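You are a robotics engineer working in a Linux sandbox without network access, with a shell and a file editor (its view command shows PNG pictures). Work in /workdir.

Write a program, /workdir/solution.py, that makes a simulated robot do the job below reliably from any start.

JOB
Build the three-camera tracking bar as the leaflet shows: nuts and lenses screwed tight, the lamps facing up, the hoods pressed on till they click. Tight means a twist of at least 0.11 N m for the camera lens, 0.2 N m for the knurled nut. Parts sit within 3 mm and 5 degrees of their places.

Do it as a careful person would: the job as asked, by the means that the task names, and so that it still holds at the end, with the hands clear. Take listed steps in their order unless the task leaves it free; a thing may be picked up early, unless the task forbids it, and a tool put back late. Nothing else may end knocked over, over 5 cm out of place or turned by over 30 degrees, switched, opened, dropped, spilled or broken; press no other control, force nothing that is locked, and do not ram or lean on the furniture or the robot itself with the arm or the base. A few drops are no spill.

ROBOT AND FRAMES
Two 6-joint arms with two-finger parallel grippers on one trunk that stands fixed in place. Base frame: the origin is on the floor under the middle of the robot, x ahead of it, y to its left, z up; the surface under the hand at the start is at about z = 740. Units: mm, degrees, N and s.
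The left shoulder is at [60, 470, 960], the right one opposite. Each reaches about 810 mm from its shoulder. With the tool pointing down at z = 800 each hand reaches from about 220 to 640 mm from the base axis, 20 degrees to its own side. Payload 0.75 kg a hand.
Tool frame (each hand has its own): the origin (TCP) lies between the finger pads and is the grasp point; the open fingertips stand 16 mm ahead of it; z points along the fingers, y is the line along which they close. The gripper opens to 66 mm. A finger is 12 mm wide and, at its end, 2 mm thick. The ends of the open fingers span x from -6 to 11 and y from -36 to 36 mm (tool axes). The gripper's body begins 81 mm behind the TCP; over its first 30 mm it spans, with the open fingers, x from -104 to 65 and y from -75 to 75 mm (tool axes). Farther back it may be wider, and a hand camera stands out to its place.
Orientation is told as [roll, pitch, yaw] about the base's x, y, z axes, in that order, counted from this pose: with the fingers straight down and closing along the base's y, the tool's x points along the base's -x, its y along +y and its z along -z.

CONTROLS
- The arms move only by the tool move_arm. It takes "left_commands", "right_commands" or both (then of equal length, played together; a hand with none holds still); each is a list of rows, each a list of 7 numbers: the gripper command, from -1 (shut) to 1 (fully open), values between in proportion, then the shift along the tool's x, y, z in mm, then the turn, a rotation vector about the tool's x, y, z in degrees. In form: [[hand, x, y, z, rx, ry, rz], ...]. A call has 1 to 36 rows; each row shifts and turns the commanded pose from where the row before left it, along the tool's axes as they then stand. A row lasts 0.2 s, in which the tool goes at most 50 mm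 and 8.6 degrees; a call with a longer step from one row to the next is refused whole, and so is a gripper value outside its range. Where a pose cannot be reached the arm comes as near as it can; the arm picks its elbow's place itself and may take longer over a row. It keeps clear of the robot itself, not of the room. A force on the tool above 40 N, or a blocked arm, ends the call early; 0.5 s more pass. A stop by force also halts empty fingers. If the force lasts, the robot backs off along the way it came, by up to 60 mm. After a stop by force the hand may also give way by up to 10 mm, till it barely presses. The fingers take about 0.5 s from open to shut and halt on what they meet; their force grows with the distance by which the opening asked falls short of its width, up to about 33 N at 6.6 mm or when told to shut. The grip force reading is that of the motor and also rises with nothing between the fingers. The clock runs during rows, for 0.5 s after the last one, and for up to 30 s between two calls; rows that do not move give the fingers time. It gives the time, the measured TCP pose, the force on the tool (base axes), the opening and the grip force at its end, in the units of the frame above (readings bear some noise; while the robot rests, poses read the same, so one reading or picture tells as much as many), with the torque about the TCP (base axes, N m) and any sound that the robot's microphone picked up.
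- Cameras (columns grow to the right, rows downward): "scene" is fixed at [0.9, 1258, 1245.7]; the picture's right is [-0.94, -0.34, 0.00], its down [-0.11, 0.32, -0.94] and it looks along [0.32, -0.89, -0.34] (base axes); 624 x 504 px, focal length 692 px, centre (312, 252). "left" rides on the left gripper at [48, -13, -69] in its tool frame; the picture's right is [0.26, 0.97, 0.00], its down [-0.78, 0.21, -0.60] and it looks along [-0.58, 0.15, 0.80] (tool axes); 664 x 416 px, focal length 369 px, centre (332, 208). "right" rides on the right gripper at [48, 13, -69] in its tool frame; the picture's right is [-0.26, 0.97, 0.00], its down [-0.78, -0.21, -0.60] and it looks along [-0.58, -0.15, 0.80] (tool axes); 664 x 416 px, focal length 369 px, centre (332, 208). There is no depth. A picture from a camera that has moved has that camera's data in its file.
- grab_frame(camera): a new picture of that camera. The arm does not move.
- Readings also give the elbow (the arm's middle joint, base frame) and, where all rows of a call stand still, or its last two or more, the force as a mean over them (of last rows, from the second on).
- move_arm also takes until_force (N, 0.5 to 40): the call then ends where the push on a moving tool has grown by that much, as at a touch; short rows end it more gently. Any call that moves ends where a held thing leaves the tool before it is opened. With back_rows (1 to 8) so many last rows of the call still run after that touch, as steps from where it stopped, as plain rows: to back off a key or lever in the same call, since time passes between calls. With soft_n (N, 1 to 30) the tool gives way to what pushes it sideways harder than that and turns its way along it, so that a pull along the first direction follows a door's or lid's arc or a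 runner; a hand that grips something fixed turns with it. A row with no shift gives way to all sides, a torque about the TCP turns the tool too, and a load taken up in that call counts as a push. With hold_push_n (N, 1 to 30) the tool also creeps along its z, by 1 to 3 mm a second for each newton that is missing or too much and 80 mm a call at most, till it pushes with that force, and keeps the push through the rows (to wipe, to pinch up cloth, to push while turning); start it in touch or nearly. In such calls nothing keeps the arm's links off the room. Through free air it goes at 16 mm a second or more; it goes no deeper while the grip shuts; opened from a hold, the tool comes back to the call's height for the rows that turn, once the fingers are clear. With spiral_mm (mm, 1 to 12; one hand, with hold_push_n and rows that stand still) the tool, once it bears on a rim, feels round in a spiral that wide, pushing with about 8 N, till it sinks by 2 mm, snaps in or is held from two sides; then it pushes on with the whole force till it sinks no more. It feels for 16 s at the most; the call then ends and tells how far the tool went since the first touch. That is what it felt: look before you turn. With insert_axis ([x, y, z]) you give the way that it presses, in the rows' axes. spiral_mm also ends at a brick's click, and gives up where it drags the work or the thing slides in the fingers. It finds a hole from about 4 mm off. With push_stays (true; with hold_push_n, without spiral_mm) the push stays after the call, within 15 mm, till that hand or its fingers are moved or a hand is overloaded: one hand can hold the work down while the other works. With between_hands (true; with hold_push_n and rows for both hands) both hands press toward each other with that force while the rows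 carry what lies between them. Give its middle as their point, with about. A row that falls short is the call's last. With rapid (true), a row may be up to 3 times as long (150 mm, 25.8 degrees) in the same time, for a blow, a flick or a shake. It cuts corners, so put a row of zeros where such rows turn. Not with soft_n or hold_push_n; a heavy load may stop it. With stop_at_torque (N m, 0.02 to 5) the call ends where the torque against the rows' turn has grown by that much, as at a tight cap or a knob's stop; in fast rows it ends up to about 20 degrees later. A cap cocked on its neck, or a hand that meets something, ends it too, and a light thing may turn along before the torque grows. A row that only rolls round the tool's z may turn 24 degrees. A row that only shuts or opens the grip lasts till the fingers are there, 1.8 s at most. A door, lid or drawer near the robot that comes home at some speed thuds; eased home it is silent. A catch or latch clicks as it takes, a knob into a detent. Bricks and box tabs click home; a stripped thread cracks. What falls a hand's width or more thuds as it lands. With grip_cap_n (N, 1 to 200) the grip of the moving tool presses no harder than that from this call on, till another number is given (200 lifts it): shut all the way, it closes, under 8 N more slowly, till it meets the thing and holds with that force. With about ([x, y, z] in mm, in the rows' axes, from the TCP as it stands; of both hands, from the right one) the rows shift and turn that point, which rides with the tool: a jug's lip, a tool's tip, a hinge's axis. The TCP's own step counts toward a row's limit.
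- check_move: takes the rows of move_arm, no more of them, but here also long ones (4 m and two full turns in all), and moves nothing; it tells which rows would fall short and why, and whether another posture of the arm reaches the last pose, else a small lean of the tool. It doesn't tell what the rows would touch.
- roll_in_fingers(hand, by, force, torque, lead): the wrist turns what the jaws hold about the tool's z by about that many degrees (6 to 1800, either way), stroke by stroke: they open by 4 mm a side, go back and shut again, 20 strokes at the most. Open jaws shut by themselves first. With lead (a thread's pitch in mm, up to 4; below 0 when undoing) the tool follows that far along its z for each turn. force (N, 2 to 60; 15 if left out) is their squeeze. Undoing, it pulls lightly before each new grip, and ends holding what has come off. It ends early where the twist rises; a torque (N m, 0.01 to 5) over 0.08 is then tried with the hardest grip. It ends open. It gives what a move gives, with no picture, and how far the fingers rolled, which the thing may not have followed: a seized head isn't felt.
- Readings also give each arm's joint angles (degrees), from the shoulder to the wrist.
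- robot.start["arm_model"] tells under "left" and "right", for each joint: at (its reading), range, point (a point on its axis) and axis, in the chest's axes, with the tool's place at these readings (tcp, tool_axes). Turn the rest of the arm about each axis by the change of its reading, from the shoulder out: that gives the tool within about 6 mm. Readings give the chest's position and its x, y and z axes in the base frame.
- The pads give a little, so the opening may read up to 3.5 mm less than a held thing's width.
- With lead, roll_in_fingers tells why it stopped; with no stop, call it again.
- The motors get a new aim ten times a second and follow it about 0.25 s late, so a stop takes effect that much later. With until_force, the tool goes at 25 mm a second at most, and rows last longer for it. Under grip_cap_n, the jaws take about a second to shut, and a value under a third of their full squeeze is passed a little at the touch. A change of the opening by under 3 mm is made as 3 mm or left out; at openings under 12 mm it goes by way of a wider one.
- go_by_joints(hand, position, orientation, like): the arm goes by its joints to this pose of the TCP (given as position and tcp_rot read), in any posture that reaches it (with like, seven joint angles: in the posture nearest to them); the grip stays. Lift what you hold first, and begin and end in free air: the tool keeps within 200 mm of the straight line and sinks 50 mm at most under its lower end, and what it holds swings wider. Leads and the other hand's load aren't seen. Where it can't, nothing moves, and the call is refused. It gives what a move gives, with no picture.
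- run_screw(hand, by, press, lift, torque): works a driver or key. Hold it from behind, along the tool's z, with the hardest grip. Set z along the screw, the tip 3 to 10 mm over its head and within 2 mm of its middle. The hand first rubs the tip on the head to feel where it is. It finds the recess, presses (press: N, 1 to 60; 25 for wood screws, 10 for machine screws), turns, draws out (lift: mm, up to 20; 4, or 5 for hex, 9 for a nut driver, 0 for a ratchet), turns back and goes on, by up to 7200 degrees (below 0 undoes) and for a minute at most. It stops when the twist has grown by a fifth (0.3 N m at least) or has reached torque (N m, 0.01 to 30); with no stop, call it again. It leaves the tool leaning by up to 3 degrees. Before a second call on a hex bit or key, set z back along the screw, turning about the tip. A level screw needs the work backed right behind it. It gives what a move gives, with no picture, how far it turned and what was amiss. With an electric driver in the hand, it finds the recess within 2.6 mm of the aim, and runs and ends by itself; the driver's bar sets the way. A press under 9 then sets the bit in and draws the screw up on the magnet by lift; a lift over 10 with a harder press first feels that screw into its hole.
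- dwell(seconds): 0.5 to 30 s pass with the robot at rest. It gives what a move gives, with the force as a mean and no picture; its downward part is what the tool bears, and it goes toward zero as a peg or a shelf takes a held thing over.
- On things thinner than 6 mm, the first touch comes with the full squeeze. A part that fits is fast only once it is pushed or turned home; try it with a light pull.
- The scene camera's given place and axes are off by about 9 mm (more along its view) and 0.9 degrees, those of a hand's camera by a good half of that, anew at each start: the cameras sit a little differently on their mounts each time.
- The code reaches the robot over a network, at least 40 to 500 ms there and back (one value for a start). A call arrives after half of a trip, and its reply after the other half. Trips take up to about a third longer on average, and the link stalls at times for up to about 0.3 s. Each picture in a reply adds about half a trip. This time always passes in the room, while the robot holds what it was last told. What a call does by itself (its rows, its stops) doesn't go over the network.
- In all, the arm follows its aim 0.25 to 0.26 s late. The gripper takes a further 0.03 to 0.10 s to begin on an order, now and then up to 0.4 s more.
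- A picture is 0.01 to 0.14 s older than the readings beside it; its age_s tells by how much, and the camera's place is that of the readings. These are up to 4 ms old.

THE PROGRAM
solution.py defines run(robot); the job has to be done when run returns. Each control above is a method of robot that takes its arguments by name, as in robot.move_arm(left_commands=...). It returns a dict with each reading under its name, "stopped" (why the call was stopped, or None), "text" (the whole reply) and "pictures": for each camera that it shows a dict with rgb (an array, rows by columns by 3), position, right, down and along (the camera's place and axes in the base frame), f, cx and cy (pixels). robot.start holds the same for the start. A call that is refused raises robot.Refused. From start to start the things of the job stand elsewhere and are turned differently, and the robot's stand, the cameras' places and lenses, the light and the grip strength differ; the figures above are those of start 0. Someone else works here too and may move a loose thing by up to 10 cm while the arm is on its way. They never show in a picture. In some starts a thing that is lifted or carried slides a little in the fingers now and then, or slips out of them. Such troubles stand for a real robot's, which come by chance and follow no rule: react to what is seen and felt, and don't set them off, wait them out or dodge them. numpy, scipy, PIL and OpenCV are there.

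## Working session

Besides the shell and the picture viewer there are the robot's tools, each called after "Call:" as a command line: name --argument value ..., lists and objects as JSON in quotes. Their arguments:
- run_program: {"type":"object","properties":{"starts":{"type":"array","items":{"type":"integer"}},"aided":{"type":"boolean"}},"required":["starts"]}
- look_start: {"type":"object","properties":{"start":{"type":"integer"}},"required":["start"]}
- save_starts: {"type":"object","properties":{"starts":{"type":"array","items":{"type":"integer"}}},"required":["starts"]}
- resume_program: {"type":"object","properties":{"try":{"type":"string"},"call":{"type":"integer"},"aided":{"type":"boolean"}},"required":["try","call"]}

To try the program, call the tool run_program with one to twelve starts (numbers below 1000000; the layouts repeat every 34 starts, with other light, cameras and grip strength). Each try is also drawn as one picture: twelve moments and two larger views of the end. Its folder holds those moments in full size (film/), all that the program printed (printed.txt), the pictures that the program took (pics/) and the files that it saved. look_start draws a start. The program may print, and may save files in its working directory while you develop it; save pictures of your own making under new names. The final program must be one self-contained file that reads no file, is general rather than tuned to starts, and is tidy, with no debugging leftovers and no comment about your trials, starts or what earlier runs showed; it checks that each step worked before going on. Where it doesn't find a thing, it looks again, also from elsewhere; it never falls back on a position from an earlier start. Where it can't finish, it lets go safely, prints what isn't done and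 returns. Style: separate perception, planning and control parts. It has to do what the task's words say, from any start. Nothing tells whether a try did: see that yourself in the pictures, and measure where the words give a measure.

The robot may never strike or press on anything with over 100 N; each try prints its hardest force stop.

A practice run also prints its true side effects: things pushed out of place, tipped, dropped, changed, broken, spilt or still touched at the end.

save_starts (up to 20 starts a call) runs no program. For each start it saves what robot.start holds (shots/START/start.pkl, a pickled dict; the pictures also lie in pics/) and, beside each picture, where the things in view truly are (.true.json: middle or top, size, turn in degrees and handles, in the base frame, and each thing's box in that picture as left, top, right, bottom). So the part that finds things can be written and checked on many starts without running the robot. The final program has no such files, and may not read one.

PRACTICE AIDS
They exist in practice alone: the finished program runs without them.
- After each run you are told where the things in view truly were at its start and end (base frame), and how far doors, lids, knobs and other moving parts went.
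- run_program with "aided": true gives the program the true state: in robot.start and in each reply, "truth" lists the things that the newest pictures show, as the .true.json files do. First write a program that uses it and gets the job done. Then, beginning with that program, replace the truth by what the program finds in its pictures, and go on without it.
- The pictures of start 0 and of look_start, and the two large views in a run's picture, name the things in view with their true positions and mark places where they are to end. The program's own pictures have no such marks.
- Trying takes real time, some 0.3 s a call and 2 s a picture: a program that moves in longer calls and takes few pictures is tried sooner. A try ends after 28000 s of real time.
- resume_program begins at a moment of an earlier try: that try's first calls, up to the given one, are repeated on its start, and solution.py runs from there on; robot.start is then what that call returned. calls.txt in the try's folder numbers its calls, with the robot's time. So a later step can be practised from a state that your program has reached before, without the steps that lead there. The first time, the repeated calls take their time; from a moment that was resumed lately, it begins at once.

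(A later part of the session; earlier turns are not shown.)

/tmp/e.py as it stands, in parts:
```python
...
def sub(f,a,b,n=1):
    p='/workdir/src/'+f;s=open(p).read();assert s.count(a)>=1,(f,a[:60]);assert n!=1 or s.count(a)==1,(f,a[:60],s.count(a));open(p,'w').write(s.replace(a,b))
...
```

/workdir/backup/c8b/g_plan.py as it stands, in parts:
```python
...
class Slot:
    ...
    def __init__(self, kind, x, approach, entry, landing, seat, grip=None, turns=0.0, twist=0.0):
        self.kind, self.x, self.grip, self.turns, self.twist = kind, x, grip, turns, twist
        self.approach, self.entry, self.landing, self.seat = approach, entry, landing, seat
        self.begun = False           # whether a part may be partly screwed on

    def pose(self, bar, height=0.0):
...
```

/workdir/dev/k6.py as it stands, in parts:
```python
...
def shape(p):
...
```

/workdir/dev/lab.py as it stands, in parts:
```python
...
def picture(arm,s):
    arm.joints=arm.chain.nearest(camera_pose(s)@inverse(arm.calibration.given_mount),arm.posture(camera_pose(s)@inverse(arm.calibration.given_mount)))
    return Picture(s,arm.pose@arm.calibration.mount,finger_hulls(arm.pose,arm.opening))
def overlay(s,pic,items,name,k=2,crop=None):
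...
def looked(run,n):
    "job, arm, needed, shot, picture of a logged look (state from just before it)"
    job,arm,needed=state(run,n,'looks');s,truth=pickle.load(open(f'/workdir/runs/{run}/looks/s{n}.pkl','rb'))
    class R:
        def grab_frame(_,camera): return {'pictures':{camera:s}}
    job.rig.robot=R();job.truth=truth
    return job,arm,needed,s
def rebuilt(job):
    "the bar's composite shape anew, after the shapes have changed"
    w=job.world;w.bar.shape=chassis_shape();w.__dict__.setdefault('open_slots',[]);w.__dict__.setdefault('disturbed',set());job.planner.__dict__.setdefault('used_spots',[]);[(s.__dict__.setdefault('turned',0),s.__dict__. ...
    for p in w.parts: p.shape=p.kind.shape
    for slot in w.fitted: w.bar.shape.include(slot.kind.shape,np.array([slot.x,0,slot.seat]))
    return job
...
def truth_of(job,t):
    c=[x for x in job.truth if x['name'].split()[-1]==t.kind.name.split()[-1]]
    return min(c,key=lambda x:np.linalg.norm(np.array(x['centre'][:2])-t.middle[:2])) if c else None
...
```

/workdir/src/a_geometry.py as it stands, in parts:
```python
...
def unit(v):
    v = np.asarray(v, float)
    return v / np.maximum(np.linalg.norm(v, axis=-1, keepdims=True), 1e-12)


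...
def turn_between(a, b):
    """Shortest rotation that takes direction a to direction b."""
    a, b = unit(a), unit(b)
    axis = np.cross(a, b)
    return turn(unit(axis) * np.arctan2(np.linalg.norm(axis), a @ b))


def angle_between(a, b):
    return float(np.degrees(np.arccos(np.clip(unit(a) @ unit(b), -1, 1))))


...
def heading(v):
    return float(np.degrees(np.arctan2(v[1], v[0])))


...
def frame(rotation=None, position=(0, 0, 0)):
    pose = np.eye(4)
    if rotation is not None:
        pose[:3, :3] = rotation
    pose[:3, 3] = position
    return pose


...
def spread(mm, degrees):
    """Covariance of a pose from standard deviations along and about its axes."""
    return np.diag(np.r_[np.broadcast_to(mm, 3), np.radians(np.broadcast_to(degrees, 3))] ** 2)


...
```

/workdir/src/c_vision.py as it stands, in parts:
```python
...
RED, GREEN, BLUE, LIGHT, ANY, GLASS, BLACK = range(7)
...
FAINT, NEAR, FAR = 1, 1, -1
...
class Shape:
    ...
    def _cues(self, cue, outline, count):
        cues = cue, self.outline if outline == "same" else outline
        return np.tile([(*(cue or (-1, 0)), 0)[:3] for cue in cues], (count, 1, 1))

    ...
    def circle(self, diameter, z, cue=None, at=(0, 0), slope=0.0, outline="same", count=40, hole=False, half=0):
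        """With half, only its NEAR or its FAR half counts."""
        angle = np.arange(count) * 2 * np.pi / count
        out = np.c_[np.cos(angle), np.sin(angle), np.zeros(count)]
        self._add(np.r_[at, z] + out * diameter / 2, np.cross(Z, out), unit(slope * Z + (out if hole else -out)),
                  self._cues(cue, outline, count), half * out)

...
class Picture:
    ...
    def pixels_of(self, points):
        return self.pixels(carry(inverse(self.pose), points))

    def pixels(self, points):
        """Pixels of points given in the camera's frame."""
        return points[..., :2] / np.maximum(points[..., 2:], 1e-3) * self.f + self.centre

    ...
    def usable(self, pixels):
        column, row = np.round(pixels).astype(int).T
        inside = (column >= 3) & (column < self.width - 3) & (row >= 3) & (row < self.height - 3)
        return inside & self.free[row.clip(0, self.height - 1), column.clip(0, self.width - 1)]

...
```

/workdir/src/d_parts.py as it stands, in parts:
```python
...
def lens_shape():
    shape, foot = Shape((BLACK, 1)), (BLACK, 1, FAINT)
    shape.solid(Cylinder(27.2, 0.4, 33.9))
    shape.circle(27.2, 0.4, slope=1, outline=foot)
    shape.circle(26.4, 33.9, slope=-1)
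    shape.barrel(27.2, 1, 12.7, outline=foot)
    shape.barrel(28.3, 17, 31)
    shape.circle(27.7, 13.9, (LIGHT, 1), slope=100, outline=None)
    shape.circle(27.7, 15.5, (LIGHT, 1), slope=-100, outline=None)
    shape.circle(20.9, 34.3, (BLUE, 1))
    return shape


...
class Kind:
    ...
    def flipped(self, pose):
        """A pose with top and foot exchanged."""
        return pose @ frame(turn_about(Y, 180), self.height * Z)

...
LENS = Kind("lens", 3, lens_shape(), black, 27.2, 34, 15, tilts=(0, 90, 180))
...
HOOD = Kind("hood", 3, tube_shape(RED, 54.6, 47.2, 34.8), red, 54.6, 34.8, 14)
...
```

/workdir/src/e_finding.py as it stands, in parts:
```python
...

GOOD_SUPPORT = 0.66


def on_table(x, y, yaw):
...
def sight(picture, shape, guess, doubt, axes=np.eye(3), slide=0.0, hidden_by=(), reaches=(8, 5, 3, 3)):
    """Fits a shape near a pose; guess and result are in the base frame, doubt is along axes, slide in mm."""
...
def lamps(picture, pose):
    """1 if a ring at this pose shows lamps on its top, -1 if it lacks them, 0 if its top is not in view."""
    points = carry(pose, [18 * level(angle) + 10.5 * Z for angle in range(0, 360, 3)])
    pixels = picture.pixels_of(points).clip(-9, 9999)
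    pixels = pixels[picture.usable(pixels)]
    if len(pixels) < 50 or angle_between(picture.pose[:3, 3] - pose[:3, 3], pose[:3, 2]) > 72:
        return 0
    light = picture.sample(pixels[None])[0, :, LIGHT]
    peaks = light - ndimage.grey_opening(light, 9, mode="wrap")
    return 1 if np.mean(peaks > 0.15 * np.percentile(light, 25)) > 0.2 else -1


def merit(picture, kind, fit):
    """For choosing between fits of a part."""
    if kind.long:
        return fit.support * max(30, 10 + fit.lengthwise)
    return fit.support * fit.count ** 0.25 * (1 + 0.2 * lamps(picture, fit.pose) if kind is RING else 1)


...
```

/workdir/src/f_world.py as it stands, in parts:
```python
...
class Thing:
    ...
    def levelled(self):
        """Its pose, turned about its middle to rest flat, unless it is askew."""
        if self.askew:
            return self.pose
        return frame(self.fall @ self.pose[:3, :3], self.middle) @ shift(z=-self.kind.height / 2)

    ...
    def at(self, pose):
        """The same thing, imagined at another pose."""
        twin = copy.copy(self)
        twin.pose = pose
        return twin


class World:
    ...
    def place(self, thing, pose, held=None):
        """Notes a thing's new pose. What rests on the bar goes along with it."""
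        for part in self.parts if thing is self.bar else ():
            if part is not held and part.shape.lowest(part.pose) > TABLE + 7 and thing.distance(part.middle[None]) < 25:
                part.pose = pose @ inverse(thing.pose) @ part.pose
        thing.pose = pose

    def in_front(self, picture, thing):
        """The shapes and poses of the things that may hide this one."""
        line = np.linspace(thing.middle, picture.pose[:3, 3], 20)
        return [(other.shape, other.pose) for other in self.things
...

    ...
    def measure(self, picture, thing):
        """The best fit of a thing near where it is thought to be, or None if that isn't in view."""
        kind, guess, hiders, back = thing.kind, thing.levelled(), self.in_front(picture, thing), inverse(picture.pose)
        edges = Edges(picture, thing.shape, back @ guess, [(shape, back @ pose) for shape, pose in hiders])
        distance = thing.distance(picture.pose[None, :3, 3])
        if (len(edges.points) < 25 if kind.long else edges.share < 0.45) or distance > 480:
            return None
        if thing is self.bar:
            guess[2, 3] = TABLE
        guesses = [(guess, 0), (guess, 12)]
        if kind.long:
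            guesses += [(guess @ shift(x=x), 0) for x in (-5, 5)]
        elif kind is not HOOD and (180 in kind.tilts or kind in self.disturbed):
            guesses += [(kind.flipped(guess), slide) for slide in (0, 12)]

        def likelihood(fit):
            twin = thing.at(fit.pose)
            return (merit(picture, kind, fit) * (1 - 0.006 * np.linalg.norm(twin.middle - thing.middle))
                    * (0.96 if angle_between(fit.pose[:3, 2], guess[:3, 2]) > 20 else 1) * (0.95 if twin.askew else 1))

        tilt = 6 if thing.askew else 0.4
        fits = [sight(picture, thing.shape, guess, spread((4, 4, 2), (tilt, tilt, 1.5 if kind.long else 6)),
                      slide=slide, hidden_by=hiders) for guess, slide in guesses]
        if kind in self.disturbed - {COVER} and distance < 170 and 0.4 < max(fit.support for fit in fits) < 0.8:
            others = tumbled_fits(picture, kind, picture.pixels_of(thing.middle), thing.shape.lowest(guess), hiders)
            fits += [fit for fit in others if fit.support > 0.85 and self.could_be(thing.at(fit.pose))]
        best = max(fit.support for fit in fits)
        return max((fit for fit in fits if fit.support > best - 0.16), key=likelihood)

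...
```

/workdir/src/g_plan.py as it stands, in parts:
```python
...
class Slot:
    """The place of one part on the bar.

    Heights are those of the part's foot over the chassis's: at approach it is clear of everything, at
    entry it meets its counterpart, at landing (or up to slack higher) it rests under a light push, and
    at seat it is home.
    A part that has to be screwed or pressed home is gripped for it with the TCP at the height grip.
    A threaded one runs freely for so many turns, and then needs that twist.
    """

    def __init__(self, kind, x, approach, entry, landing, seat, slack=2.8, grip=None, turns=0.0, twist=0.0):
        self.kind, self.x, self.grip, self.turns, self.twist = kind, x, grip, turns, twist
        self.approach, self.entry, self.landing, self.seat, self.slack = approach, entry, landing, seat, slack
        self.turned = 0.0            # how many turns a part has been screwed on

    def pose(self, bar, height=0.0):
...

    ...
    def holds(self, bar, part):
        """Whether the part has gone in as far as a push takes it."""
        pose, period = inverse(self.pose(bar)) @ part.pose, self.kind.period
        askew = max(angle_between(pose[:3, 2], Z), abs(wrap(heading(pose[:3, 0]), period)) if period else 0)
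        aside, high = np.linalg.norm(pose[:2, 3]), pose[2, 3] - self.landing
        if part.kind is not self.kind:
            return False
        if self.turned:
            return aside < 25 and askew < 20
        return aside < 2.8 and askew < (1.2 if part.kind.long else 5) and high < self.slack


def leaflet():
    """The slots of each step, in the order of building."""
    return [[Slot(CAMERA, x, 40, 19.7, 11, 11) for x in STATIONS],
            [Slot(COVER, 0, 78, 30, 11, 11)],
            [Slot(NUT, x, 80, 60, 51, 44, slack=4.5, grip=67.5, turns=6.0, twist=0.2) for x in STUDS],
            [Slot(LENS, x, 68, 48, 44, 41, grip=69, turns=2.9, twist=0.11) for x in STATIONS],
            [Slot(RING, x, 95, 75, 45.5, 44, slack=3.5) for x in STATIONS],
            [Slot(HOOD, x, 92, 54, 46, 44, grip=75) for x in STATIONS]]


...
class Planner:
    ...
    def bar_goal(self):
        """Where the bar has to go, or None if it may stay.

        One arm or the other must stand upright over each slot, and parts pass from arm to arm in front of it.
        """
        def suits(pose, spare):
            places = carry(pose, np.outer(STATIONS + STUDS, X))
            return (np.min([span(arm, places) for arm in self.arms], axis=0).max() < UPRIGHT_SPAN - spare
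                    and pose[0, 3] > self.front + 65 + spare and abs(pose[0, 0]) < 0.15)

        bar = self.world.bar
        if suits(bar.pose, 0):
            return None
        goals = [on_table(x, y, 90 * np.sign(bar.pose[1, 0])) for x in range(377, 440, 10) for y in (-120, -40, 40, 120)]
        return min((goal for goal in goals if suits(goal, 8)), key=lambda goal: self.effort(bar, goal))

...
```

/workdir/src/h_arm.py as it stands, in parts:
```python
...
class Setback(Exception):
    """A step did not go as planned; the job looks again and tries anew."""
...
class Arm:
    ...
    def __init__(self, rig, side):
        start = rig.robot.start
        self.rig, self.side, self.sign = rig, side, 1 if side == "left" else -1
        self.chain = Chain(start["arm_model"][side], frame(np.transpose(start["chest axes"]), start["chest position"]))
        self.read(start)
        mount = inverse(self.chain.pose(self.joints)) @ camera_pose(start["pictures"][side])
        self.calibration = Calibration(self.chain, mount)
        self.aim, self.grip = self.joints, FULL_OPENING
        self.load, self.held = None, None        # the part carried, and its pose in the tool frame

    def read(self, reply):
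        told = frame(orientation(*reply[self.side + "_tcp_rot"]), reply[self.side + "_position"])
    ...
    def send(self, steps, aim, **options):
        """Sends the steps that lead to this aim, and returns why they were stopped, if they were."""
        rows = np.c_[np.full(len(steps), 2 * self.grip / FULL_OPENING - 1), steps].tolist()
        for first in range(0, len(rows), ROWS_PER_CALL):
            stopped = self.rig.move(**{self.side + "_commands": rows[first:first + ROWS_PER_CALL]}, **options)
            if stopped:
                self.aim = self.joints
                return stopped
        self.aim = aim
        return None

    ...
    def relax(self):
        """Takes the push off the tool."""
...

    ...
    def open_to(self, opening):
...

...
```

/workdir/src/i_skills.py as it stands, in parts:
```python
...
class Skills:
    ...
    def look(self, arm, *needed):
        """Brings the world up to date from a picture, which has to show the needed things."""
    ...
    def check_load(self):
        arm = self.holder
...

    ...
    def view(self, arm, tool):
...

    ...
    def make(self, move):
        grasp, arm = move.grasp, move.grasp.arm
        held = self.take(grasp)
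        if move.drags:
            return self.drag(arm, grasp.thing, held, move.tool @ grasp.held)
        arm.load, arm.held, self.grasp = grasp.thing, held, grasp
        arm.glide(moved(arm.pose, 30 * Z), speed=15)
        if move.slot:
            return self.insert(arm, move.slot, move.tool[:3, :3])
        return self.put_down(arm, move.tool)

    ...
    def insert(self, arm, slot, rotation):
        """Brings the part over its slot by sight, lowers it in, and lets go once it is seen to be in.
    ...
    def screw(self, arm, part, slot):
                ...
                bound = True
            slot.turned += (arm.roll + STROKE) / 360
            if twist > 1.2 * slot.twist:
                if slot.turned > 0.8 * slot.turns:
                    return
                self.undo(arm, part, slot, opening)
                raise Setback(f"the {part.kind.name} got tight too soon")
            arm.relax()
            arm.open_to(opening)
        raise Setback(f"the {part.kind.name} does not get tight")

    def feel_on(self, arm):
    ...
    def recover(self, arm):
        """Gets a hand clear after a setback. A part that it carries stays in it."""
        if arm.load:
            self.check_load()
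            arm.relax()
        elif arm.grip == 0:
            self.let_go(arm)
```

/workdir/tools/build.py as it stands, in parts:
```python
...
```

```bash
cd /workdir && sed -n 1,361p src/c_vision.py
```

```text
from a_geometry import *
# ======================================================================================
# Perception: pictures, edge models and their fitting
# ======================================================================================

TABLE = 740.0
TABLE_NEAR, TABLE_FAR, TABLE_SIDE = 225.0, 790.0, 640.0    # the part of the table where things may lie

# What changes across an edge. Glass is bluer or darker than what is around it, black less blue or darker.
RED, GREEN, BLUE, LIGHT, ANY, GLASS, BLACK = range(7)
CUE_STEP = np.array([0.10, 0.06, 0.05, 0.22, 0.10, 0.05, 0.05])    # a clear change of each cue
FAINT, NEAR, FAR = 1, 1, -1


def outside(excess):
    """Signed distance to a solid, from how far points lie beyond each pair of its faces."""
    return np.linalg.norm(np.maximum(excess, 0), axis=1) + np.minimum(excess.max(1), 0)


class Box:
    def __init__(self, size, bottom, top, at=(0.0, 0.0)):
        half = np.broadcast_to(size, 2) / 2
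        self.low = np.r_[np.subtract(at, half), bottom]
        self.high = np.r_[np.add(at, half), top]

    def shifted(self, by):
        return Box((self.high - self.low)[:2], self.low[2] + by[2], self.high[2] + by[2],
                   (self.high + self.low)[:2] / 2 + by[:2])

    def span(self, eye, rays):
        """Where each ray from the eye enters and leaves, in lengths of the ray."""
        rays = np.where(np.abs(rays) < 1e-9, 1e-9, rays)
        a, b = (self.low - eye) / rays, (self.high - eye) / rays
        return np.minimum(a, b).max(1), np.maximum(a, b).min(1)

    def corners(self):
        return np.array(list(itertools.product(*zip(self.low, self.high))))

    def distance(self, points):
        return outside(np.maximum(self.low - points, points - self.high))


class Cylinder:
    def __init__(self, diameter, bottom, top, at=(0.0, 0.0)):
        self.radius, self.bottom, self.top, self.at = diameter / 2, bottom, top, np.array(at, float)

    def shifted(self, by):
        return Cylinder(2 * self.radius, self.bottom + by[2], self.top + by[2], self.at + by[:2])

    def span(self, eye, rays):
        offset, flat = eye[:2] - self.at, rays[:, :2]
        a, b = np.maximum((flat ** 2).sum(1), 1e-12), flat @ offset
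        root = b * b - a * (offset @ offset - self.radius ** 2)
        width = np.sqrt(np.maximum(root, 0))
        rise = np.where(np.abs(rays[:, 2]) < 1e-9, 1e-9, rays[:, 2])
        low, high = (self.bottom - eye[2]) / rise, (self.top - eye[2]) / rise
        enter = np.maximum((-b - width) / a, np.minimum(low, high))
        leave = np.minimum((-b + width) / a, np.maximum(low, high))
        return enter, np.where(root > 0, leave, enter - 1)

    def corners(self):
        return np.array([np.r_[self.at, z] + self.radius * level(angle)
                         for angle in range(0, 360, 30) for z in (self.bottom, self.top)])

    def distance(self, points):
        return outside(np.c_[np.linalg.norm(points[:, :2] - self.at, axis=1) - self.radius,
                             np.maximum(self.bottom - points[:, 2], points[:, 2] - self.top)])


class Shape:
    """A part as the cameras see it: solids that hide things, and points along its edges.

    Each edge point has a tangent, a direction to its inner side, and two cues: one for when it
    is seen against the part itself and one for when it is on the outline. A cue is (channel, sign of
    the inner side), with FAINT added if the edge may not show at all, or None where it is of no use.
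    A point with a facing counts only from that side. play is how far it may shift in its place on the bar.
    """

    def __init__(self, outline, play=0.0):
        self.outline, self.play, self.looseness = outline, play, 0.0
        self.solids, self.barrels = [], []
        self.points, self.tangents, self.inwards, self.facings = np.zeros((4, 0, 3))
        self.cues = np.zeros((0, 2, 3), int)

    def solid(self, body, *holes):
        self.solids.append((body, holes))

    def include(self, other, by):
        """Adds another shape, shifted from this one's origin."""
        self.solids += [(body.shifted(by), [hole.shifted(by) for hole in holes]) for body, holes in other.solids]
        self.barrels += [(radius, at + by[:2], heights + by[2], cues) for radius, at, heights, cues in other.barrels]
        self._add(other.points + by, other.tangents, other.inwards, other.cues, other.facings)
        self.looseness = max(self.looseness, other.play)

    def _cues(self, cue, outline, count):
        cues = cue, self.outline if outline == "same" else outline
        return np.tile([(*(cue or (-1, 0)), 0)[:3] for cue in cues], (count, 1, 1))

    def _add(self, points, tangents, inwards, cues, facings=0.0):
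        self.points = np.vstack([self.points, points])
        self.tangents = np.vstack([self.tangents, np.broadcast_to(tangents, points.shape)])
        self.inwards = np.vstack([self.inwards, np.broadcast_to(inwards, points.shape)])
        self.facings = np.vstack([self.facings, np.broadcast_to(facings, points.shape)])
        self.cues = np.vstack([self.cues, cues])

    def line(self, a, b, inward, cue=None, outline="same", gap=2.5):
        a, b = np.array(a, float), np.array(b, float)
        count = max(2, round(np.linalg.norm(b - a) / gap))
        part = (np.arange(count)[:, None] + 0.5) / count
        self._add(a + part * (b - a), unit(b - a), unit(inward), self._cues(cue, outline, count))

    def rectangle(self, size, z, cue=None, at=(0, 0), slope=0.0, corner=1.0, **options):
        half, middle = np.broadcast_to(size, 2) / 2, np.r_[at, z]
        for out, along, reach, length in ((X, Y, *half), (Y, X, *half[::-1])):
            for side in (-1, 1):
                mid, arm = middle + side * reach * out, (length - corner) * along
                self.line(mid - arm, mid + arm, slope * Z - side * out, cue, **options)

    def uprights(self, size, bottom, top, cue=None, **options):
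        half = np.broadcast_to(size, 2) / 2
        for sx, sy in ((1, 1), (1, -1), (-1, 1), (-1, -1)):
            x, y = half * (sx, sy)
            self.line((x, y, bottom), (x, y, top), (-sx, -sy, 0), cue, **options)

    def circle(self, diameter, z, cue=None, at=(0, 0), slope=0.0, outline="same", count=40, hole=False, half=0):
        """With half, only its NEAR or its FAR half counts."""
        angle = np.arange(count) * 2 * np.pi / count
        out = np.c_[np.cos(angle), np.sin(angle), np.zeros(count)]
        self._add(np.r_[at, z] + out * diameter / 2, np.cross(Z, out), unit(slope * Z + (out if hole else -out)),
                  self._cues(cue, outline, count), half * out)

    def barrel(self, diameter, bottom, top, cue=None, at=(0, 0), outline="same", count=8):
        heights = bottom + (np.arange(count) + 0.5) / count * (top - bottom)
        self.barrels.append((diameter / 2, np.array(at, float), heights, self._cues(cue, outline, count)))

    def blocks(self, eye, rays, before=np.inf):
        """Which rays from the eye (in the part's frame) meet it before that length."""
        blocked = np.zeros(len(rays), bool)
        for body, holes in self.solids:
            enter, leave = body.span(eye, rays)
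            enter, leave = np.maximum(enter, 0), np.minimum(leave, before)
            hit = leave > enter
            for hole in holes if hit.any() else ():
                hole_enter, hole_leave = hole.span(eye, rays)
                hit &= ~((hole_enter <= enter + 1e-6) & (hole_leave >= leave - 1e-6))
            blocked |= hit
        return blocked

    def distance(self, points):
        return np.min([body.distance(points) for body, _ in self.solids], axis=0)

    def depth(self, points):
        """How far points lie inside its material."""
        return np.max([np.min([-body.distance(points)] + [hole.distance(points) for hole in holes], axis=0)
                       for body, holes in self.solids], axis=0)

    def lowest(self, pose):
        return min(carry(pose, body.corners())[:, 2].min() for body, _ in self.solids)

    def seen_from(self, eye):
        """The visible edge points: (points, tangents, inward directions, cues)."""
        faced = ((eye - self.points) * self.facings).sum(1) >= 0
        lists = [[values[faced]] for values in (self.points, self.tangents, self.inwards, self.cues)]
        for radius, at, heights, cues in self.barrels:
            offset = eye[:2] - at
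            distance = np.linalg.norm(offset)
            for side in (-1, 1) if distance > 1.05 * radius else ():
                out = level(heading(offset) + side * np.degrees(np.arccos(radius / distance)))
                points = np.r_[at, 0] + radius * out + heights[:, None] * Z
                for collected, new in zip(lists, (points, Z + 0 * points, 0 * points - out, cues)):
                    collected.append(new)
        points, tangents, inwards, cues = map(np.vstack, lists)
        rays = points - eye
        across = unit(np.cross(rays, tangents))
        across *= np.sign((across * inwards).sum(1, keepdims=True) + 1e-9)
        short = 1 - 0.4 / np.linalg.norm(rays, axis=1)
        visible = ~self.blocks(eye, rays - 0.1 * across, short)
        on_outline = ~self.blocks(eye, rays - 0.6 * across)
        cues = np.where(on_outline[:, None], cues[:, 1], cues[:, 0])
        keep = visible & (cues[:, 0] >= 0)
        return points[keep], tangents[keep], across[keep], cues[keep]


def over_table(points, margin=0.0):
    x, y = points[..., 0], points[..., 1]
    return (x > TABLE_NEAR + margin) & (x < TABLE_FAR - margin) & (np.abs(y) < TABLE_SIDE - margin)


def grown(mask, margin):
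    return cv2.dilate(mask.astype(np.uint8), cv2.getStructuringElement(cv2.MORPH_ELLIPSE, (2 * margin + 1,) * 2)) > 0


def camera_pose(shot):
    return frame(nearest_rotation(np.array([shot["right"], shot["down"], shot["along"]], float).T), shot["position"])


class Picture:
    """One picture of a hand camera, in colours relative to the table's, and the camera's true pose."""

    def __init__(self, shot, pose, hulls=()):
        """hulls are the corners, in the base frame, of things that ride along in front of the camera."""
        self.f, self.centre = shot["f"], np.array([shot["cx"], shot["cy"]]) - 0.5
        self.height, self.width = shot["rgb"].shape[:2]
        self.pose = pose
        self.free = ~self.covered(hulls, 5)
        self.colour = cv2.GaussianBlur(np.float32(shot["rgb"] / self.table_colour(shot["rgb"])), (0, 0), 0.8)
        self.layers = self.colour @ np.float32([(1, -0.5, -0.5), (-0.5, 1, -0.5), (-0.5, -0.5, 1), (1, 1, 1)]).T
        self.light = self.layers[..., LIGHT] / 3
        self.tints = self.layers[..., :3].transpose(2, 0, 1) / (3 * self.light + 0.25)

    def placed(self, pose):
        """This picture, with a better knowledge of the camera's pose."""
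        self.pose = pose
        return self

    def table_colour(self, rgb):
        """The colour of the bare table: the largest light area where the table should be."""
        rows, columns = np.mgrid[:self.height:4, :self.width:4].reshape(2, -1)
        free = self.free[rows, columns]
        placed = free & over_table(self.on_plane(np.c_[columns, rows], TABLE), 100)
        pixels = rgb[rows, columns][placed if placed.sum() > 500 else free] + 1.0
        return np.median(pixels[pixels[:, 1] > 0.75 * np.percentile(pixels[:, 1], 93)], axis=0)

    def covered(self, hulls, margin=0):
        """The pixels that these convex bodies cover, each given by its corners."""
        mask = np.zeros((self.height, self.width), np.uint8)
        for hull in hulls:
            corners = carry(inverse(self.pose), hull)
            near, far = corners[corners[:, 2] < 3], corners[corners[:, 2] >= 3]
            cuts = [a + (b - a) * (3 - a[2]) / (b[2] - a[2]) for a in near for b in far]
            if len(far):
                pixels = self.pixels(np.vstack([far] + cuts)).round().astype(np.int32)
                cv2.fillConvexPoly(mask, cv2.convexHull(pixels), 1)
        return grown(mask, margin)

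    def on_plane(self, pixels, z):
        """Where the rays through these pixels meet a level plane."""
        rays = self.rays(pixels) @ self.pose[:3, :3].T
        return self.pose[:3, 3] + rays * (z - self.pose[2, 3]) / np.minimum(rays[..., 2:], -1e-3)

    def pixels_of(self, points):
        return self.pixels(carry(inverse(self.pose), points))

    def pixels(self, points):
        """Pixels of points given in the camera's frame."""
        return points[..., :2] / np.maximum(points[..., 2:], 1e-3) * self.f + self.centre

    def rays(self, pixels):
        pixels = np.asarray(pixels, float)
        return np.concatenate([(pixels - self.centre) / self.f, np.ones_like(pixels[..., :1])], -1)

    def usable(self, pixels):
        column, row = np.round(pixels).astype(int).T
        inside = (column >= 3) & (column < self.width - 3) & (row >= 3) & (row < self.height - 3)
        return inside & self.free[row.clip(0, self.height - 1), column.clip(0, self.width - 1)]

    def sample(self, pixels):
        pixels = pixels.astype(np.float32)
        return cv2.remap(self.layers, pixels[..., 0], pixels[..., 1], cv2.INTER_LINEAR, borderMode=cv2.BORDER_REPLICATE)


class Edges:
    """The edges of a shape as they fall in a picture, with the shape at a pose in the camera's frame."""

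    def __init__(self, picture, shape, pose, hidden_by=()):
        points, tangents, inwards, cues = shape.seen_from(inverse(pose)[:3, 3])
        seen = carry(pose, points)
        pixels = picture.pixels(seen)
        keep = (seen[:, 2] > 20) & picture.usable(pixels.clip(-9, 9999))
        for other, other_pose in hidden_by:
            back = inverse(other_pose)
            keep &= ~other.blocks(back[:3, 3], seen @ back[:3, :3].T, 0.99)
        along = unit(picture.pixels(carry(pose, points + 0.1 * tangents)) - pixels)
        inner = picture.pixels(carry(pose, points + 0.1 * inwards)) - pixels
        normals = along[:, ::-1] * (1, -1)
        normals *= np.sign((normals * inner).sum(1, keepdims=True) + 1e-12)
        self.picture, self.points, self.pixels = picture, points[keep], pixels[keep]
        self.normals, (self.channels, self.signs, self.faint) = normals[keep], cues[keep].T
        self.share, self.pixels_per_mm = keep.sum() / max(len(keep), 1), picture.f / seen[keep, 2]

    def strengths(self, reach):
        """How clear an edge of the right kind is at each whole pixel along each normal."""
        steps = np.arange(-reach - 1, reach + 2)
        line = self.pixels[:, None] + steps[None, :, None] * self.normals[:, None]
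        side = self.normals[:, None, ::-1] * (1, -1)
        profiles = sum(self.picture.sample(line + k * side) for k in (-1.2, 0, 1.2)).transpose(2, 0, 1) / 3
        brightness = ndimage.uniform_filter1d(profiles[LIGHT], 15, axis=1, mode="nearest")[:, 1:-1] + 0.25
        slopes = (profiles[..., 2:] - profiles[..., :-2]) / brightness
        mixed = np.sqrt(9 * (slopes[:3] ** 2).sum(0) + slopes[3] ** 2)
        glass, black = np.maximum([slopes[BLUE], -slopes[BLUE]], -0.3 * slopes[LIGHT])
        slopes = np.concatenate([slopes, [mixed, glass, black]])[self.channels, np.arange(len(line))]
        return slopes * (self.signs / CUE_STEP[self.channels])[:, None]

    def match(self, reach):
        """Offset along each normal to the likeliest edge, and that edge's strength."""
        strength = self.strengths(reach + 1)
        left, mid, right = strength[:, :-2], strength[:, 1:-1], strength[:, 2:]
        steps = np.arange(-reach, reach + 1)
        merit = np.where((mid >= left) & (mid > right), np.sqrt(mid.clip(0, 3)), 0)
        best = (merit * np.exp(-(steps / reach) ** 2)).argmax(1)
        left, mid, right, merit = (a[np.arange(len(best)), best] for a in (left, mid, right, merit))
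        offsets = steps[best] + ((left - right) / np.minimum(left - 2 * mid + right, -1e-6) / 2).clip(-0.5, 0.5)
        open_view = self.picture.usable(self.pixels + offsets[:, None] * self.normals)
        return offsets, merit ** 2 * open_view

    def best_slide(self, reach, step=2):
        """The shift in the picture, up to reach pixels, at which most edges fall on edges."""
        strength = ndimage.maximum_filter1d(self.strengths(int(1.42 * reach) + 2).clip(0, 1), step + 1, axis=1)
        steps = np.arange(-reach, reach + 1, step)
        slides = np.stack(np.meshgrid(steps, steps), -1).reshape(-1, 2)
        index = np.round(self.normals @ slides.T).astype(int) + strength.shape[1] // 2
        merit = np.take_along_axis(strength, index, 1).mean(0)
        return slides[(merit * (1 - 0.1 * (slides ** 2).sum(1) / reach ** 2)).argmax()]

    def jacobian(self, pose):
        """Where the points fall along their normals at this pose, and how a step of it moves them."""
        seen = carry(pose, self.points)
        offsets = ((self.picture.pixels(seen) - self.pixels) * self.normals).sum(1)
        slope = np.c_[self.normals, -(self.normals * seen[:, :2]).sum(1) / seen[:, 2]]
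        slope = (slope * self.picture.f / seen[:, 2:]) @ pose[:3, :3]
        return offsets, np.hstack([slope, np.cross(self.points, slope)])


class Fit:
    """A shape's fitted pose. Of its edge points, count (a share of all) are in view, and support agree.

    For a long thing, ends tells how well each point in view on its ends agrees, and lengthwise
    how much of what agrees would move in the picture if it slid along its length.
    """

    def __init__(self, pose, information=None, support=0.0, count=0, share=0.0, ends=(), lengthwise=0.0):
        self.pose, self.support, self.count, self.share = pose, support, count, share
        self.ends, self.lengthwise = ends, lengthwise
        self.information = np.zeros((6, 6)) if information is None else information


def fit_shape(picture, shape, guess, doubt, slide=0, reaches=(8, 5, 3, 3), hidden_by=()):
    """Fits a shape's edges to a picture. guess is in the camera's frame, doubt its covariance."""
    pose, prior = guess, np.linalg.inv(doubt)
    for round_, reach in enumerate(((slide,) if slide else ()) + tuple(reaches)):
        edges = Edges(picture, shape, pose, hidden_by)
        if len(edges.points) < 12:
            return Fit(guess)
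        if slide and round_ == 0:
            wanted, clear = edges.normals @ edges.best_slide(slide), np.ones(len(edges.points))
        else:
            wanted, clear = edges.match(reach)
        trust = clear.clip(0, 1) * (clear > 0.2) * min(1.0, 60 / len(clear))
        for scale in (reach, reach / 2, reach / 3, reach / 4):
            offsets, jacobian = edges.jacobian(pose)
            miss = wanted - offsets
            weights = trust / (1 + (miss / np.maximum(scale, shape.looseness * edges.pixels_per_mm)) ** 2) ** 2
            information = jacobian.T @ (jacobian * weights[:, None])
            pull = jacobian.T @ (weights * miss) + prior @ step_of(inverse(pose) @ guess)
            pose = pose @ nudge(np.linalg.solve(information + prior, pull))
    near = np.abs(wanted - edges.jacobian(pose)[0]) < np.maximum(1.3, (0.45 + 0.7 * shape.looseness) * edges.pixels_per_mm)
    shown = (2 * clear).clip(0, 1)
    count = np.where(edges.faint, shown, 1).sum()
    ends = (near * shown)[(np.abs(edges.points[:, 0]) > 204.5) & (edges.faint == 0)]
    return Fit(pose, information, float(near @ shown / max(count, 12)), count, edges.share, ends,
               near * shown @ np.abs(jacobian[:, 0]))
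```

```bash
cd /workdir/dev && cat k4.py k10.py m1.py; cat > n1.py <<'EOF'
"zoom on lying lenses with both hypotheses: run:n ..."
from lab import *
tiles=[]
for a in sys.argv[1:]:
    run,n=a.split(':');run=run if '_' in run else '035_start'+run
    job,arm,needed,s=looked(run,int(n));rebuilt(job);pic=arm.look();t=needed[-1];g=t.levelled();hid=job.world.in_front(pic,t)
    row=[]
    for guess in (g,t.kind.flipped(g)):
        fits=[sight(pic,t.shape,guess,spread((4,4,2),(.4,.4,6)),slide=sl,hidden_by=hid) for sl in (0,12)]
        f=max(fits,key=lambda f:merit(pic,t.kind,f))
        print(a,[(round(f.support,2),round(f.count),round(merit(pic,t.kind,f),2)) for f in fits],t.at(f.pose).middle,heading(f.pose[:3,2]),truth_of(job,t))
        c=pic.pixels_of(t.middle).astype(int);overlay(s,pic,[(t.shape,f.pose,hid)],'/tmp/o.png',k=2)
        im=cv2.copyMakeBorder(cv2.imread('/tmp/o.png'),200,200,200,200,0);row.append(im[2*c[1]+20:2*c[1]+380,2*c[0]+20:2*c[0]+380])
    tiles.append(np.vstack(row))
cv2.imwrite('/workdir/view/m.png',np.hstack(tiles))
EOF
python n1.py 77:484 77:487 77:686 81:500 | cut -c1-330
```

```text
from lab import *
ims=[]
for a in sys.argv[1:]:
    run,n=a.split(':');job,arm,needed,s,err,fits=replay(run,int(n))
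    part=needed[-1] if needed else arm.load;pic=Picture(s,arm.pose@arm.calibration.mount,finger_hulls(arm.pose,arm.opening))
    c=pic.pixels_of(part.middle).round().astype(int);x=max(0,c[0]-80);y=max(0,c[1]-90)
    s=dict(s,rgb=(255*(pic.colour*1.1).clip(0,1)**.7).astype('uint8'))
    overlay(s,pic,[(part.shape,part.pose,job.world.in_front(pic,part))],'/tmp/o.png',4,(x,y,x+160,y+180));ims.append(cv2.imread('/tmp/o.png'))
cv2.imwrite('/workdir/view/m.png',np.hstack(ims))
from lab import *
ims=[]
for a in sys.argv[1:]:
    run,n=a.split(':');job,arm,needed,s,err,fits=replay(run,int(n))
    pic=Picture(s,arm.pose@arm.calibration.mount,finger_hulls(arm.pose,arm.opening))
    s=dict(s,rgb=(255*(pic.colour*.8).clip(0,1)**.7).astype('uint8'))
    overlay(s,pic,[(t.shape,t.pose,job.world.in_front(pic,t)) for t in job.world.things],'/tmp/o.png',1);ims.append(cv2.imread('/tmp/o.png'))
    print(n,err,[(t.kind.name,round(t.fit.support,2),int(t.fit.count),round(t.fit.share,2)) for t in job.world.things if t.fit])
if len(ims)%2: ims.append(ims[0]*0)
cv2.imwrite('/workdir/view/m.png',np.vstack([np.hstack(ims[i:i+2]) for i in range(0,len(ims),2)]))
"regression: replay every STEP-th look; report errors, losses, flips and wrong things vs truth"
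from lab import *
pat,step=sys.argv[1],int(sys.argv[2]);runs=sys.argv[3:];cnt=0;T0=time.process_time();slow=[]
for run in runs:
    for n in looks(run,pat)[::step]:
        j0,*_=looked(run,n);b=[(t.kind.name,t.middle.round(),round(t.tilt)) for t in j0.world.things]
        t0=time.process_time();job,arm,needed,s,err,fits=replay(run,n);dt=time.process_time()-t0;cnt+=1
        if dt>2.5: slow.append((run[-2:],n,round(dt,1)))
        w=job.world;msg=[]
        if err: msg.append('ERR '+err)
        if len(w.things)<len(b): msg.append('LOST '+str([x[0] for x in b if not any(t.kind.name==x[0] and np.linalg.norm(t.middle-x[1])<20 for t in w.things)]))
        for t in w.parts:
            T=truth_of(job,t)
            if t.fresh and t.fit is not None and T:
                d=np.linalg.norm(t.middle-T['centre']);e=abs(t.tilt-T['tilt'])
                if t.kind is HOOD: e=min(e,abs(180-e))
                if d>14 or e>12: msg.append(f"BAD {t.kind.name} d{d:.0f} tilt {t.tilt:.0f}/{T['tilt']} sup {t.fit.support:.2f} dist {t.fit.distance:.0f}")
        if msg: print(run[4:],n,msg,flush=True)
print(cnt,'looks',round((time.process_time()-T0)/cnt,2),'s each; slow',slow)
77:484 [(0.61, 133, np.float64(2.07)), (0.68, 136, np.float64(2.32))] [449.4 295.6 752.4] 59.38799161009371 {'name': 'camera lens', 'centre': [446.0, 294.0, 754.0], 'size': [28.0, 28.0, 34.0], 'yaw': 60.0, 'tilt': 90, 'foot_top_z': [740.0, 768.0]}
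77:484 [(0.46, 89, np.float64(1.43)), (0.84, 79, np.float64(2.51))] [446.8 291.6 751.3] -119.7055360080904 {'name': 'camera lens', 'centre': [446.0, 294.0, 754.0], 'size': [28.0, 28.0, 34.0], 'yaw': 60.0, 'tilt': 90, 'foot_top_z': [740.0, 768.0]}
77:487 [(0.61, 139, np.float64(2.09)), (0.61, 139, np.float64(2.1))] [447.2 293.  751. ] -118.45978290304237 {'name': 'camera lens', 'centre': [446.0, 294.0, 754.0], 'size': [28.0, 28.0, 34.0], 'yaw': 60.0, 'tilt': 90, 'foot_top_z': [740.0, 768.0]}
77:487 [(0.66, 79, np.float64(1.96)), (0.98, 88, np.float64(2.99))] [449.2 296.1 753.7] 60.06756081266159 {'name': 'camera lens', 'centre': [446.0, 294.0, 754.0], 'size': [28.0, 28.0, 34.0], 'yaw': 60.0, 'tilt': 90, 'foot_top_z': [740.0, 768.0]}
77:686 [(0.34, 133, np.float64(1.16)), (0.55, 130, np.float64(1.86))] [307.7  56.3 752.6] -89.87676911667927 {'name': 'camera lens', 'centre': [305.0, 58.0, 754.0], 'size': [28.0, 28.0, 34.0], 'yaw': -1.0, 'tilt': 90, 'foot_top_z': [738.0, 770.0]}
77:686 [(0.63, 71, np.float64(1.83)), (0.98, 87, np.float64(2.98))] [308.   60.7 752.8] 89.28006004708234 {'name': 'camera lens', 'centre': [305.0, 58.0, 754.0], 'size': [28.0, 28.0, 34.0], 'yaw': -1.0, 'tilt': 90, 'foot_top_z': [738.0, 770.0]}
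81:500 [(0.39, 81, np.float64(1.18)), (0.61, 86, np.float64(1.86))] [ 529.  -178.6  753.8] 120.932986229972 {'name': 'camera lens', 'centre': [535.0, -182.0, 754.0], 'size': [28.0, 28.0, 34.0], 'yaw': -149.0, 'tilt': 90, 'foot_top_z': [735.0, 773.0]}
81:500 [(0.41, 90, np.float64(1.28)), (0.97, 95, np.float64(3.02))] [ 530.7 -182.9  754.9] -59.232772880587845 {'name': 'camera lens', 'centre': [535.0, -182.0, 754.0], 'size': [28.0, 28.0, 34.0], 'yaw': -149.0, 'tilt': 90, 'foot_top_z': [735.0, 773.0]}
```

View /workdir/view/m.png

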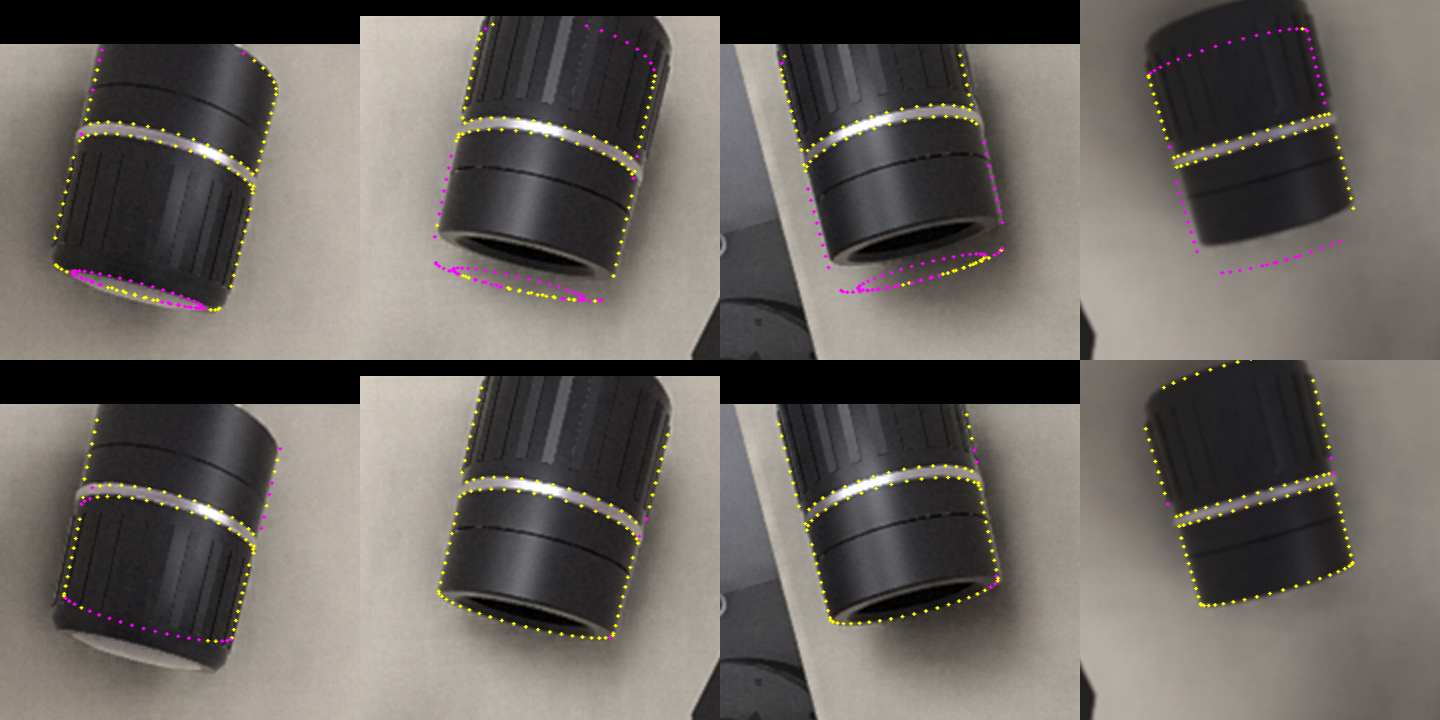

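```bash
cd /workdir/dev && grep -n "def turn_between" -A12 ../src/a_geometry.py; cat > /tmp/ed.py <<'EOF'
import sys;sys.path.insert(0,'/workdir/dev')
from e import *
sub('c_vision.py',"FAINT, NEAR, FAR = 1, 1, -1\n","FAINT = 1\nNEAR, FAR, STEEP, SHALLOW = (1, 0), (-1, 0), (0, 1), (0, -1)\n")
sub('c_vision.py','''count=40, hole=False, half=0):
        """With half, only its NEAR or its FAR half counts."""''','''count=40, hole=False, only=(0, 0)):
        """With only, just its NEAR or its FAR half counts, or it counts just in a STEEP or in a SHALLOW view."""''')
sub('c_vision.py',"self._cues(cue, outline, count), half * out)","self._cues(cue, outline, count), only[0] * out + only[1] * Z)")
sub('c_vision.py',"faced = ((eye - self.points) * self.facings).sum(1) >= 0","faced = ((unit(eye - self.points) - 0.45 * Z) * self.facings).sum(1) >= 0")
sub('d_parts.py',"half=","only=",n=0)
sub('d_parts.py',"    shape.circle(27.2, 0.4, slope=1, outline=foot)\n","    shape.circle(27.2, 0.4, slope=1, outline=foot, only=STEEP)\n    shape.circle(27.2, 0.4, slope=1, only=SHALLOW)\n")
sub('d_parts.py',"shape.circle(20.9, 34.3, (BLUE, 1))","shape.circle(20.9, 34.3, (BLUE, 1), only=STEEP)")
# slots
sub('g_plan.py',"""    entry it meets its counterpart, at landing (or up to slack higher) it rests under a light push, and
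    at seat it is home.
""","""    entry it meets its counterpart, at landing (or up to slack higher) it rests under a light push, and
    at seat it is home. Seen that low and no farther aside than leeway, it can only be in the slot.
""")
sub('g_plan.py',"slack=2.8, grip=None, turns=0.0, twist=0.0):","slack=2.8, leeway=7.0, grip=None, turns=0.0, twist=0.0):")
sub('g_plan.py',"""        self.approach, self.entry, self.landing, self.seat, self.slack = approach, entry, landing, seat, slack
""","""        self.approach, self.entry, self.landing, self.seat = approach, entry, landing, seat
        self.slack, self.leeway = slack, leeway
""")
sub('g_plan.py',"return aside < 2.8 and askew","return aside < self.leeway and askew")
sub('g_plan.py',"Slot(LENS, x, 68, 48, 44, 41, grip=69","Slot(LENS, x, 68, 48, 44, 41, leeway=4.5, grip=69")
sub('g_plan.py',"if suits(bar.pose, 0):","if suits(bar.pose, -6 if self.world.fitted else 0):")
sub('i_skills.py','''            arm.open_to(opening)
        raise Setback(f"the {part.kind.name} does not get tight")''','''            arm.open_to(opening)
        slot.turned = 0.0
        raise Setback(f"the {part.kind.name} does not get tight")''')
sub('i_skills.py','''A part that it carries stays in it."""
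        if arm.load:
            self.check_load()
            arm.relax()
        elif arm.grip == 0:''','''A part that it carries stays in it, unless that is stuck fast."""
        if arm.load and arm.jams < 2:
            self.check_load()
            arm.relax()
        elif arm.grip == 0:''')
sub('i_skills.py',"arm.load, arm.held, self.grasp = grasp.thing, held, grasp","arm.load, arm.held, arm.jams, self.grasp = grasp.thing, held, 0, grasp")
sub('h_arm.py',"""and its pose in the tool frame
""","""and its pose in the tool frame
        self.jams = 0                            # stops by force since it was taken
""")
sub('h_arm.py',"""                self.aim = self.joints
                return stopped""","""                self.aim, self.jams = self.joints, self.jams + ("force on the tool" in stopped)
                return stopped""")
# rings from afar, spin of round parts
sub('e_finding.py','''    """1 if a ring at this pose shows lamps on its top, -1 if it lacks them, 0 if its top is not in view."""''','''    """1 if a ring at this pose shows lamps on its top, -1 if it lacks them, 0 if its top is not in view.

    From afar they may not show, and are taken to be there.
    """''')
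sub('e_finding.py',"""    if len(pixels) < 50 or angle_between(picture.pose[:3, 3] - pose[:3, 3], pose[:3, 2]) > 72:
""","""    if len(pixels) < 50 or angle_between(to_eye, pose[:3, 2]) > 72:
""")
sub('e_finding.py',"    pixels = pixels[picture.usable(pixels)]\n    if len","    pixels, to_eye = pixels[picture.usable(pixels)], picture.pose[:3, 3] - pose[:3, 3]\n    if len")
sub('e_finding.py',"return 1 if np.mean(peaks > 0.15 * np.percentile(light, 25)) > 0.2 else -1","return 1 if np.mean(peaks > 0.15 * np.percentile(light, 25)) > 0.2 or np.linalg.norm(to_eye) > CLOSE + 20 else -1")
sub('e_finding.py',"GOOD_SUPPORT = 0.66\n","GOOD_SUPPORT = 0.66\nCLOSE = 180.0            # from this near, a picture tells a part's top from its foot\n")
sub('f_world.py',"elif kind is not HOOD and (180","elif distance < CLOSE and kind is not HOOD and (180")
sub('f_world.py',"distance < 170 and 0.4","distance < CLOSE and 0.4")
sub('f_world.py','''What rests on the bar goes along with it."""
''','''What rests on the bar goes along with it, and a round part keeps its spin."""
        if not thing.kind.period:
            pose = frame(turn_between(thing.pose[:3, 2], pose[:3, 2]) @ thing.pose[:3, :3], pose[:3, 3])
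''')
EOF
python /tmp/ed.py && python n1.py 77:484 77:487 77:686 81:500 | cut -c1-130; grep -n "def unit" -A4 ../src/a_geometry.py; grep -h '!!' ../runs/035_start67/out.txt | grep force | head -1 | cut -c1-200; grep -m1 "force on the tool" ../runs/035_start67/printed.txt | cut -c1-400
```

```text
36:def turn_between(a, b):
37-    """Shortest rotation that takes direction a to direction b."""
38-    a, b = unit(a), unit(b)
39-    axis = np.cross(a, b)
40-    return turn(unit(axis) * np.arctan2(np.linalg.norm(axis), a @ b))
41-
42-
43-def angle_between(a, b):
44-    return float(np.degrees(np.arccos(np.clip(unit(a) @ unit(b), -1, 1))))
45-
46-
47-def angle_about(axis, a, b):
48-    """The turn about a unit axis, in radians, that takes direction a toward direction b."""
77:484 [(0.71, 95, np.float64(2.21)), (0.87, 96, np.float64(2.72))] [449.5 295.7 752.8] 59.39543151600549 {'name': 'camera lens', 
77:484 [(0.45, 91, np.float64(1.4)), (0.74, 89, np.float64(2.29))] [446.8 291.6 751.3] -119.7055360080904 {'name': 'camera lens', 
77:487 [(0.72, 104, np.float64(2.3)), (0.71, 104, np.float64(2.27))] [447.2 293.  751. ] -118.45343714687989 {'name': 'camera lens
77:487 [(0.58, 89, np.float64(1.78)), (0.97, 89, np.float64(2.97))] [449.2 296.1 753.7] 60.06756081266159 {'name': 'camera lens', 
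77:686 [(0.44, 99, np.float64(1.39)), (0.68, 90, np.float64(2.09))] [307.7  56.2 752.7] -89.85759926827087 {'name': 'camera lens',
77:686 [(0.52, 87, np.float64(1.57)), (0.96, 89, np.float64(2.93))] [308.   60.7 752.8] 89.28006004708234 {'name': 'camera lens', 
81:500 [(0.34, 94, np.float64(1.05)), (0.54, 97, np.float64(1.69))] [ 529.  -178.6  753.8] 120.93251085181927 {'name': 'camera len
81:500 [(0.38, 96, np.float64(1.18)), (0.97, 95, np.float64(3.02))] [ 530.7 -182.9  754.9] -59.23468714427851 {'name': 'camera len
18:def unit(v):
19-    v = np.asarray(v, float)
20-    return v / np.maximum(np.linalg.norm(v, axis=-1, keepdims=True), 1e-12)
21-
22-
      !! 430 [] stopped in row 7 (right hand): the force on the tool passed its limit at 40 N (the readings are from
Trying anew: stopped in row 7 (right hand): the force on the tool passed its limit at 40 N (the readings are from after the stop); the commanded pose is now the measured one.
```

```bash
cd /workdir/dev && (timeout 560 python m1.py 'lens' 2 035_start69 035_start70 035_start72 035_start77 035_start60 > /tmp/r1.txt 2>&1 &  timeout 560 python m1.py 'lens' 2 035_start76 035_start78 035_start80 035_start81 035_start71 > /tmp/r2.txt 2>&1; wait); cut -c1-200 /tmp/r1.txt /tmp/r2.txt
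```

```text
start60 920 ['ERR the lens is not seen where it should be', "LOST ['lens']"]
81 looks 0.54 s each; slow []
92 looks 0.54 s each; slow []
```

```bash
cd /workdir && rm -f STOP && python tools/build.py && python -c "import solution" && python -m pyflakes solution.py 2>/dev/null | head; cd dev && timeout 400 python simplan.py 2 5 | tail -4 | cut -c1-200; cd .. && cp -r src backup/c12a
```

```text
2441 lines
2 ok 25 4s [] DSIISIDIISIRIRIRISIIISIII
5 ok 28 6s [] SSDIIIDIIISRIRIDDSRISIIISIII
```

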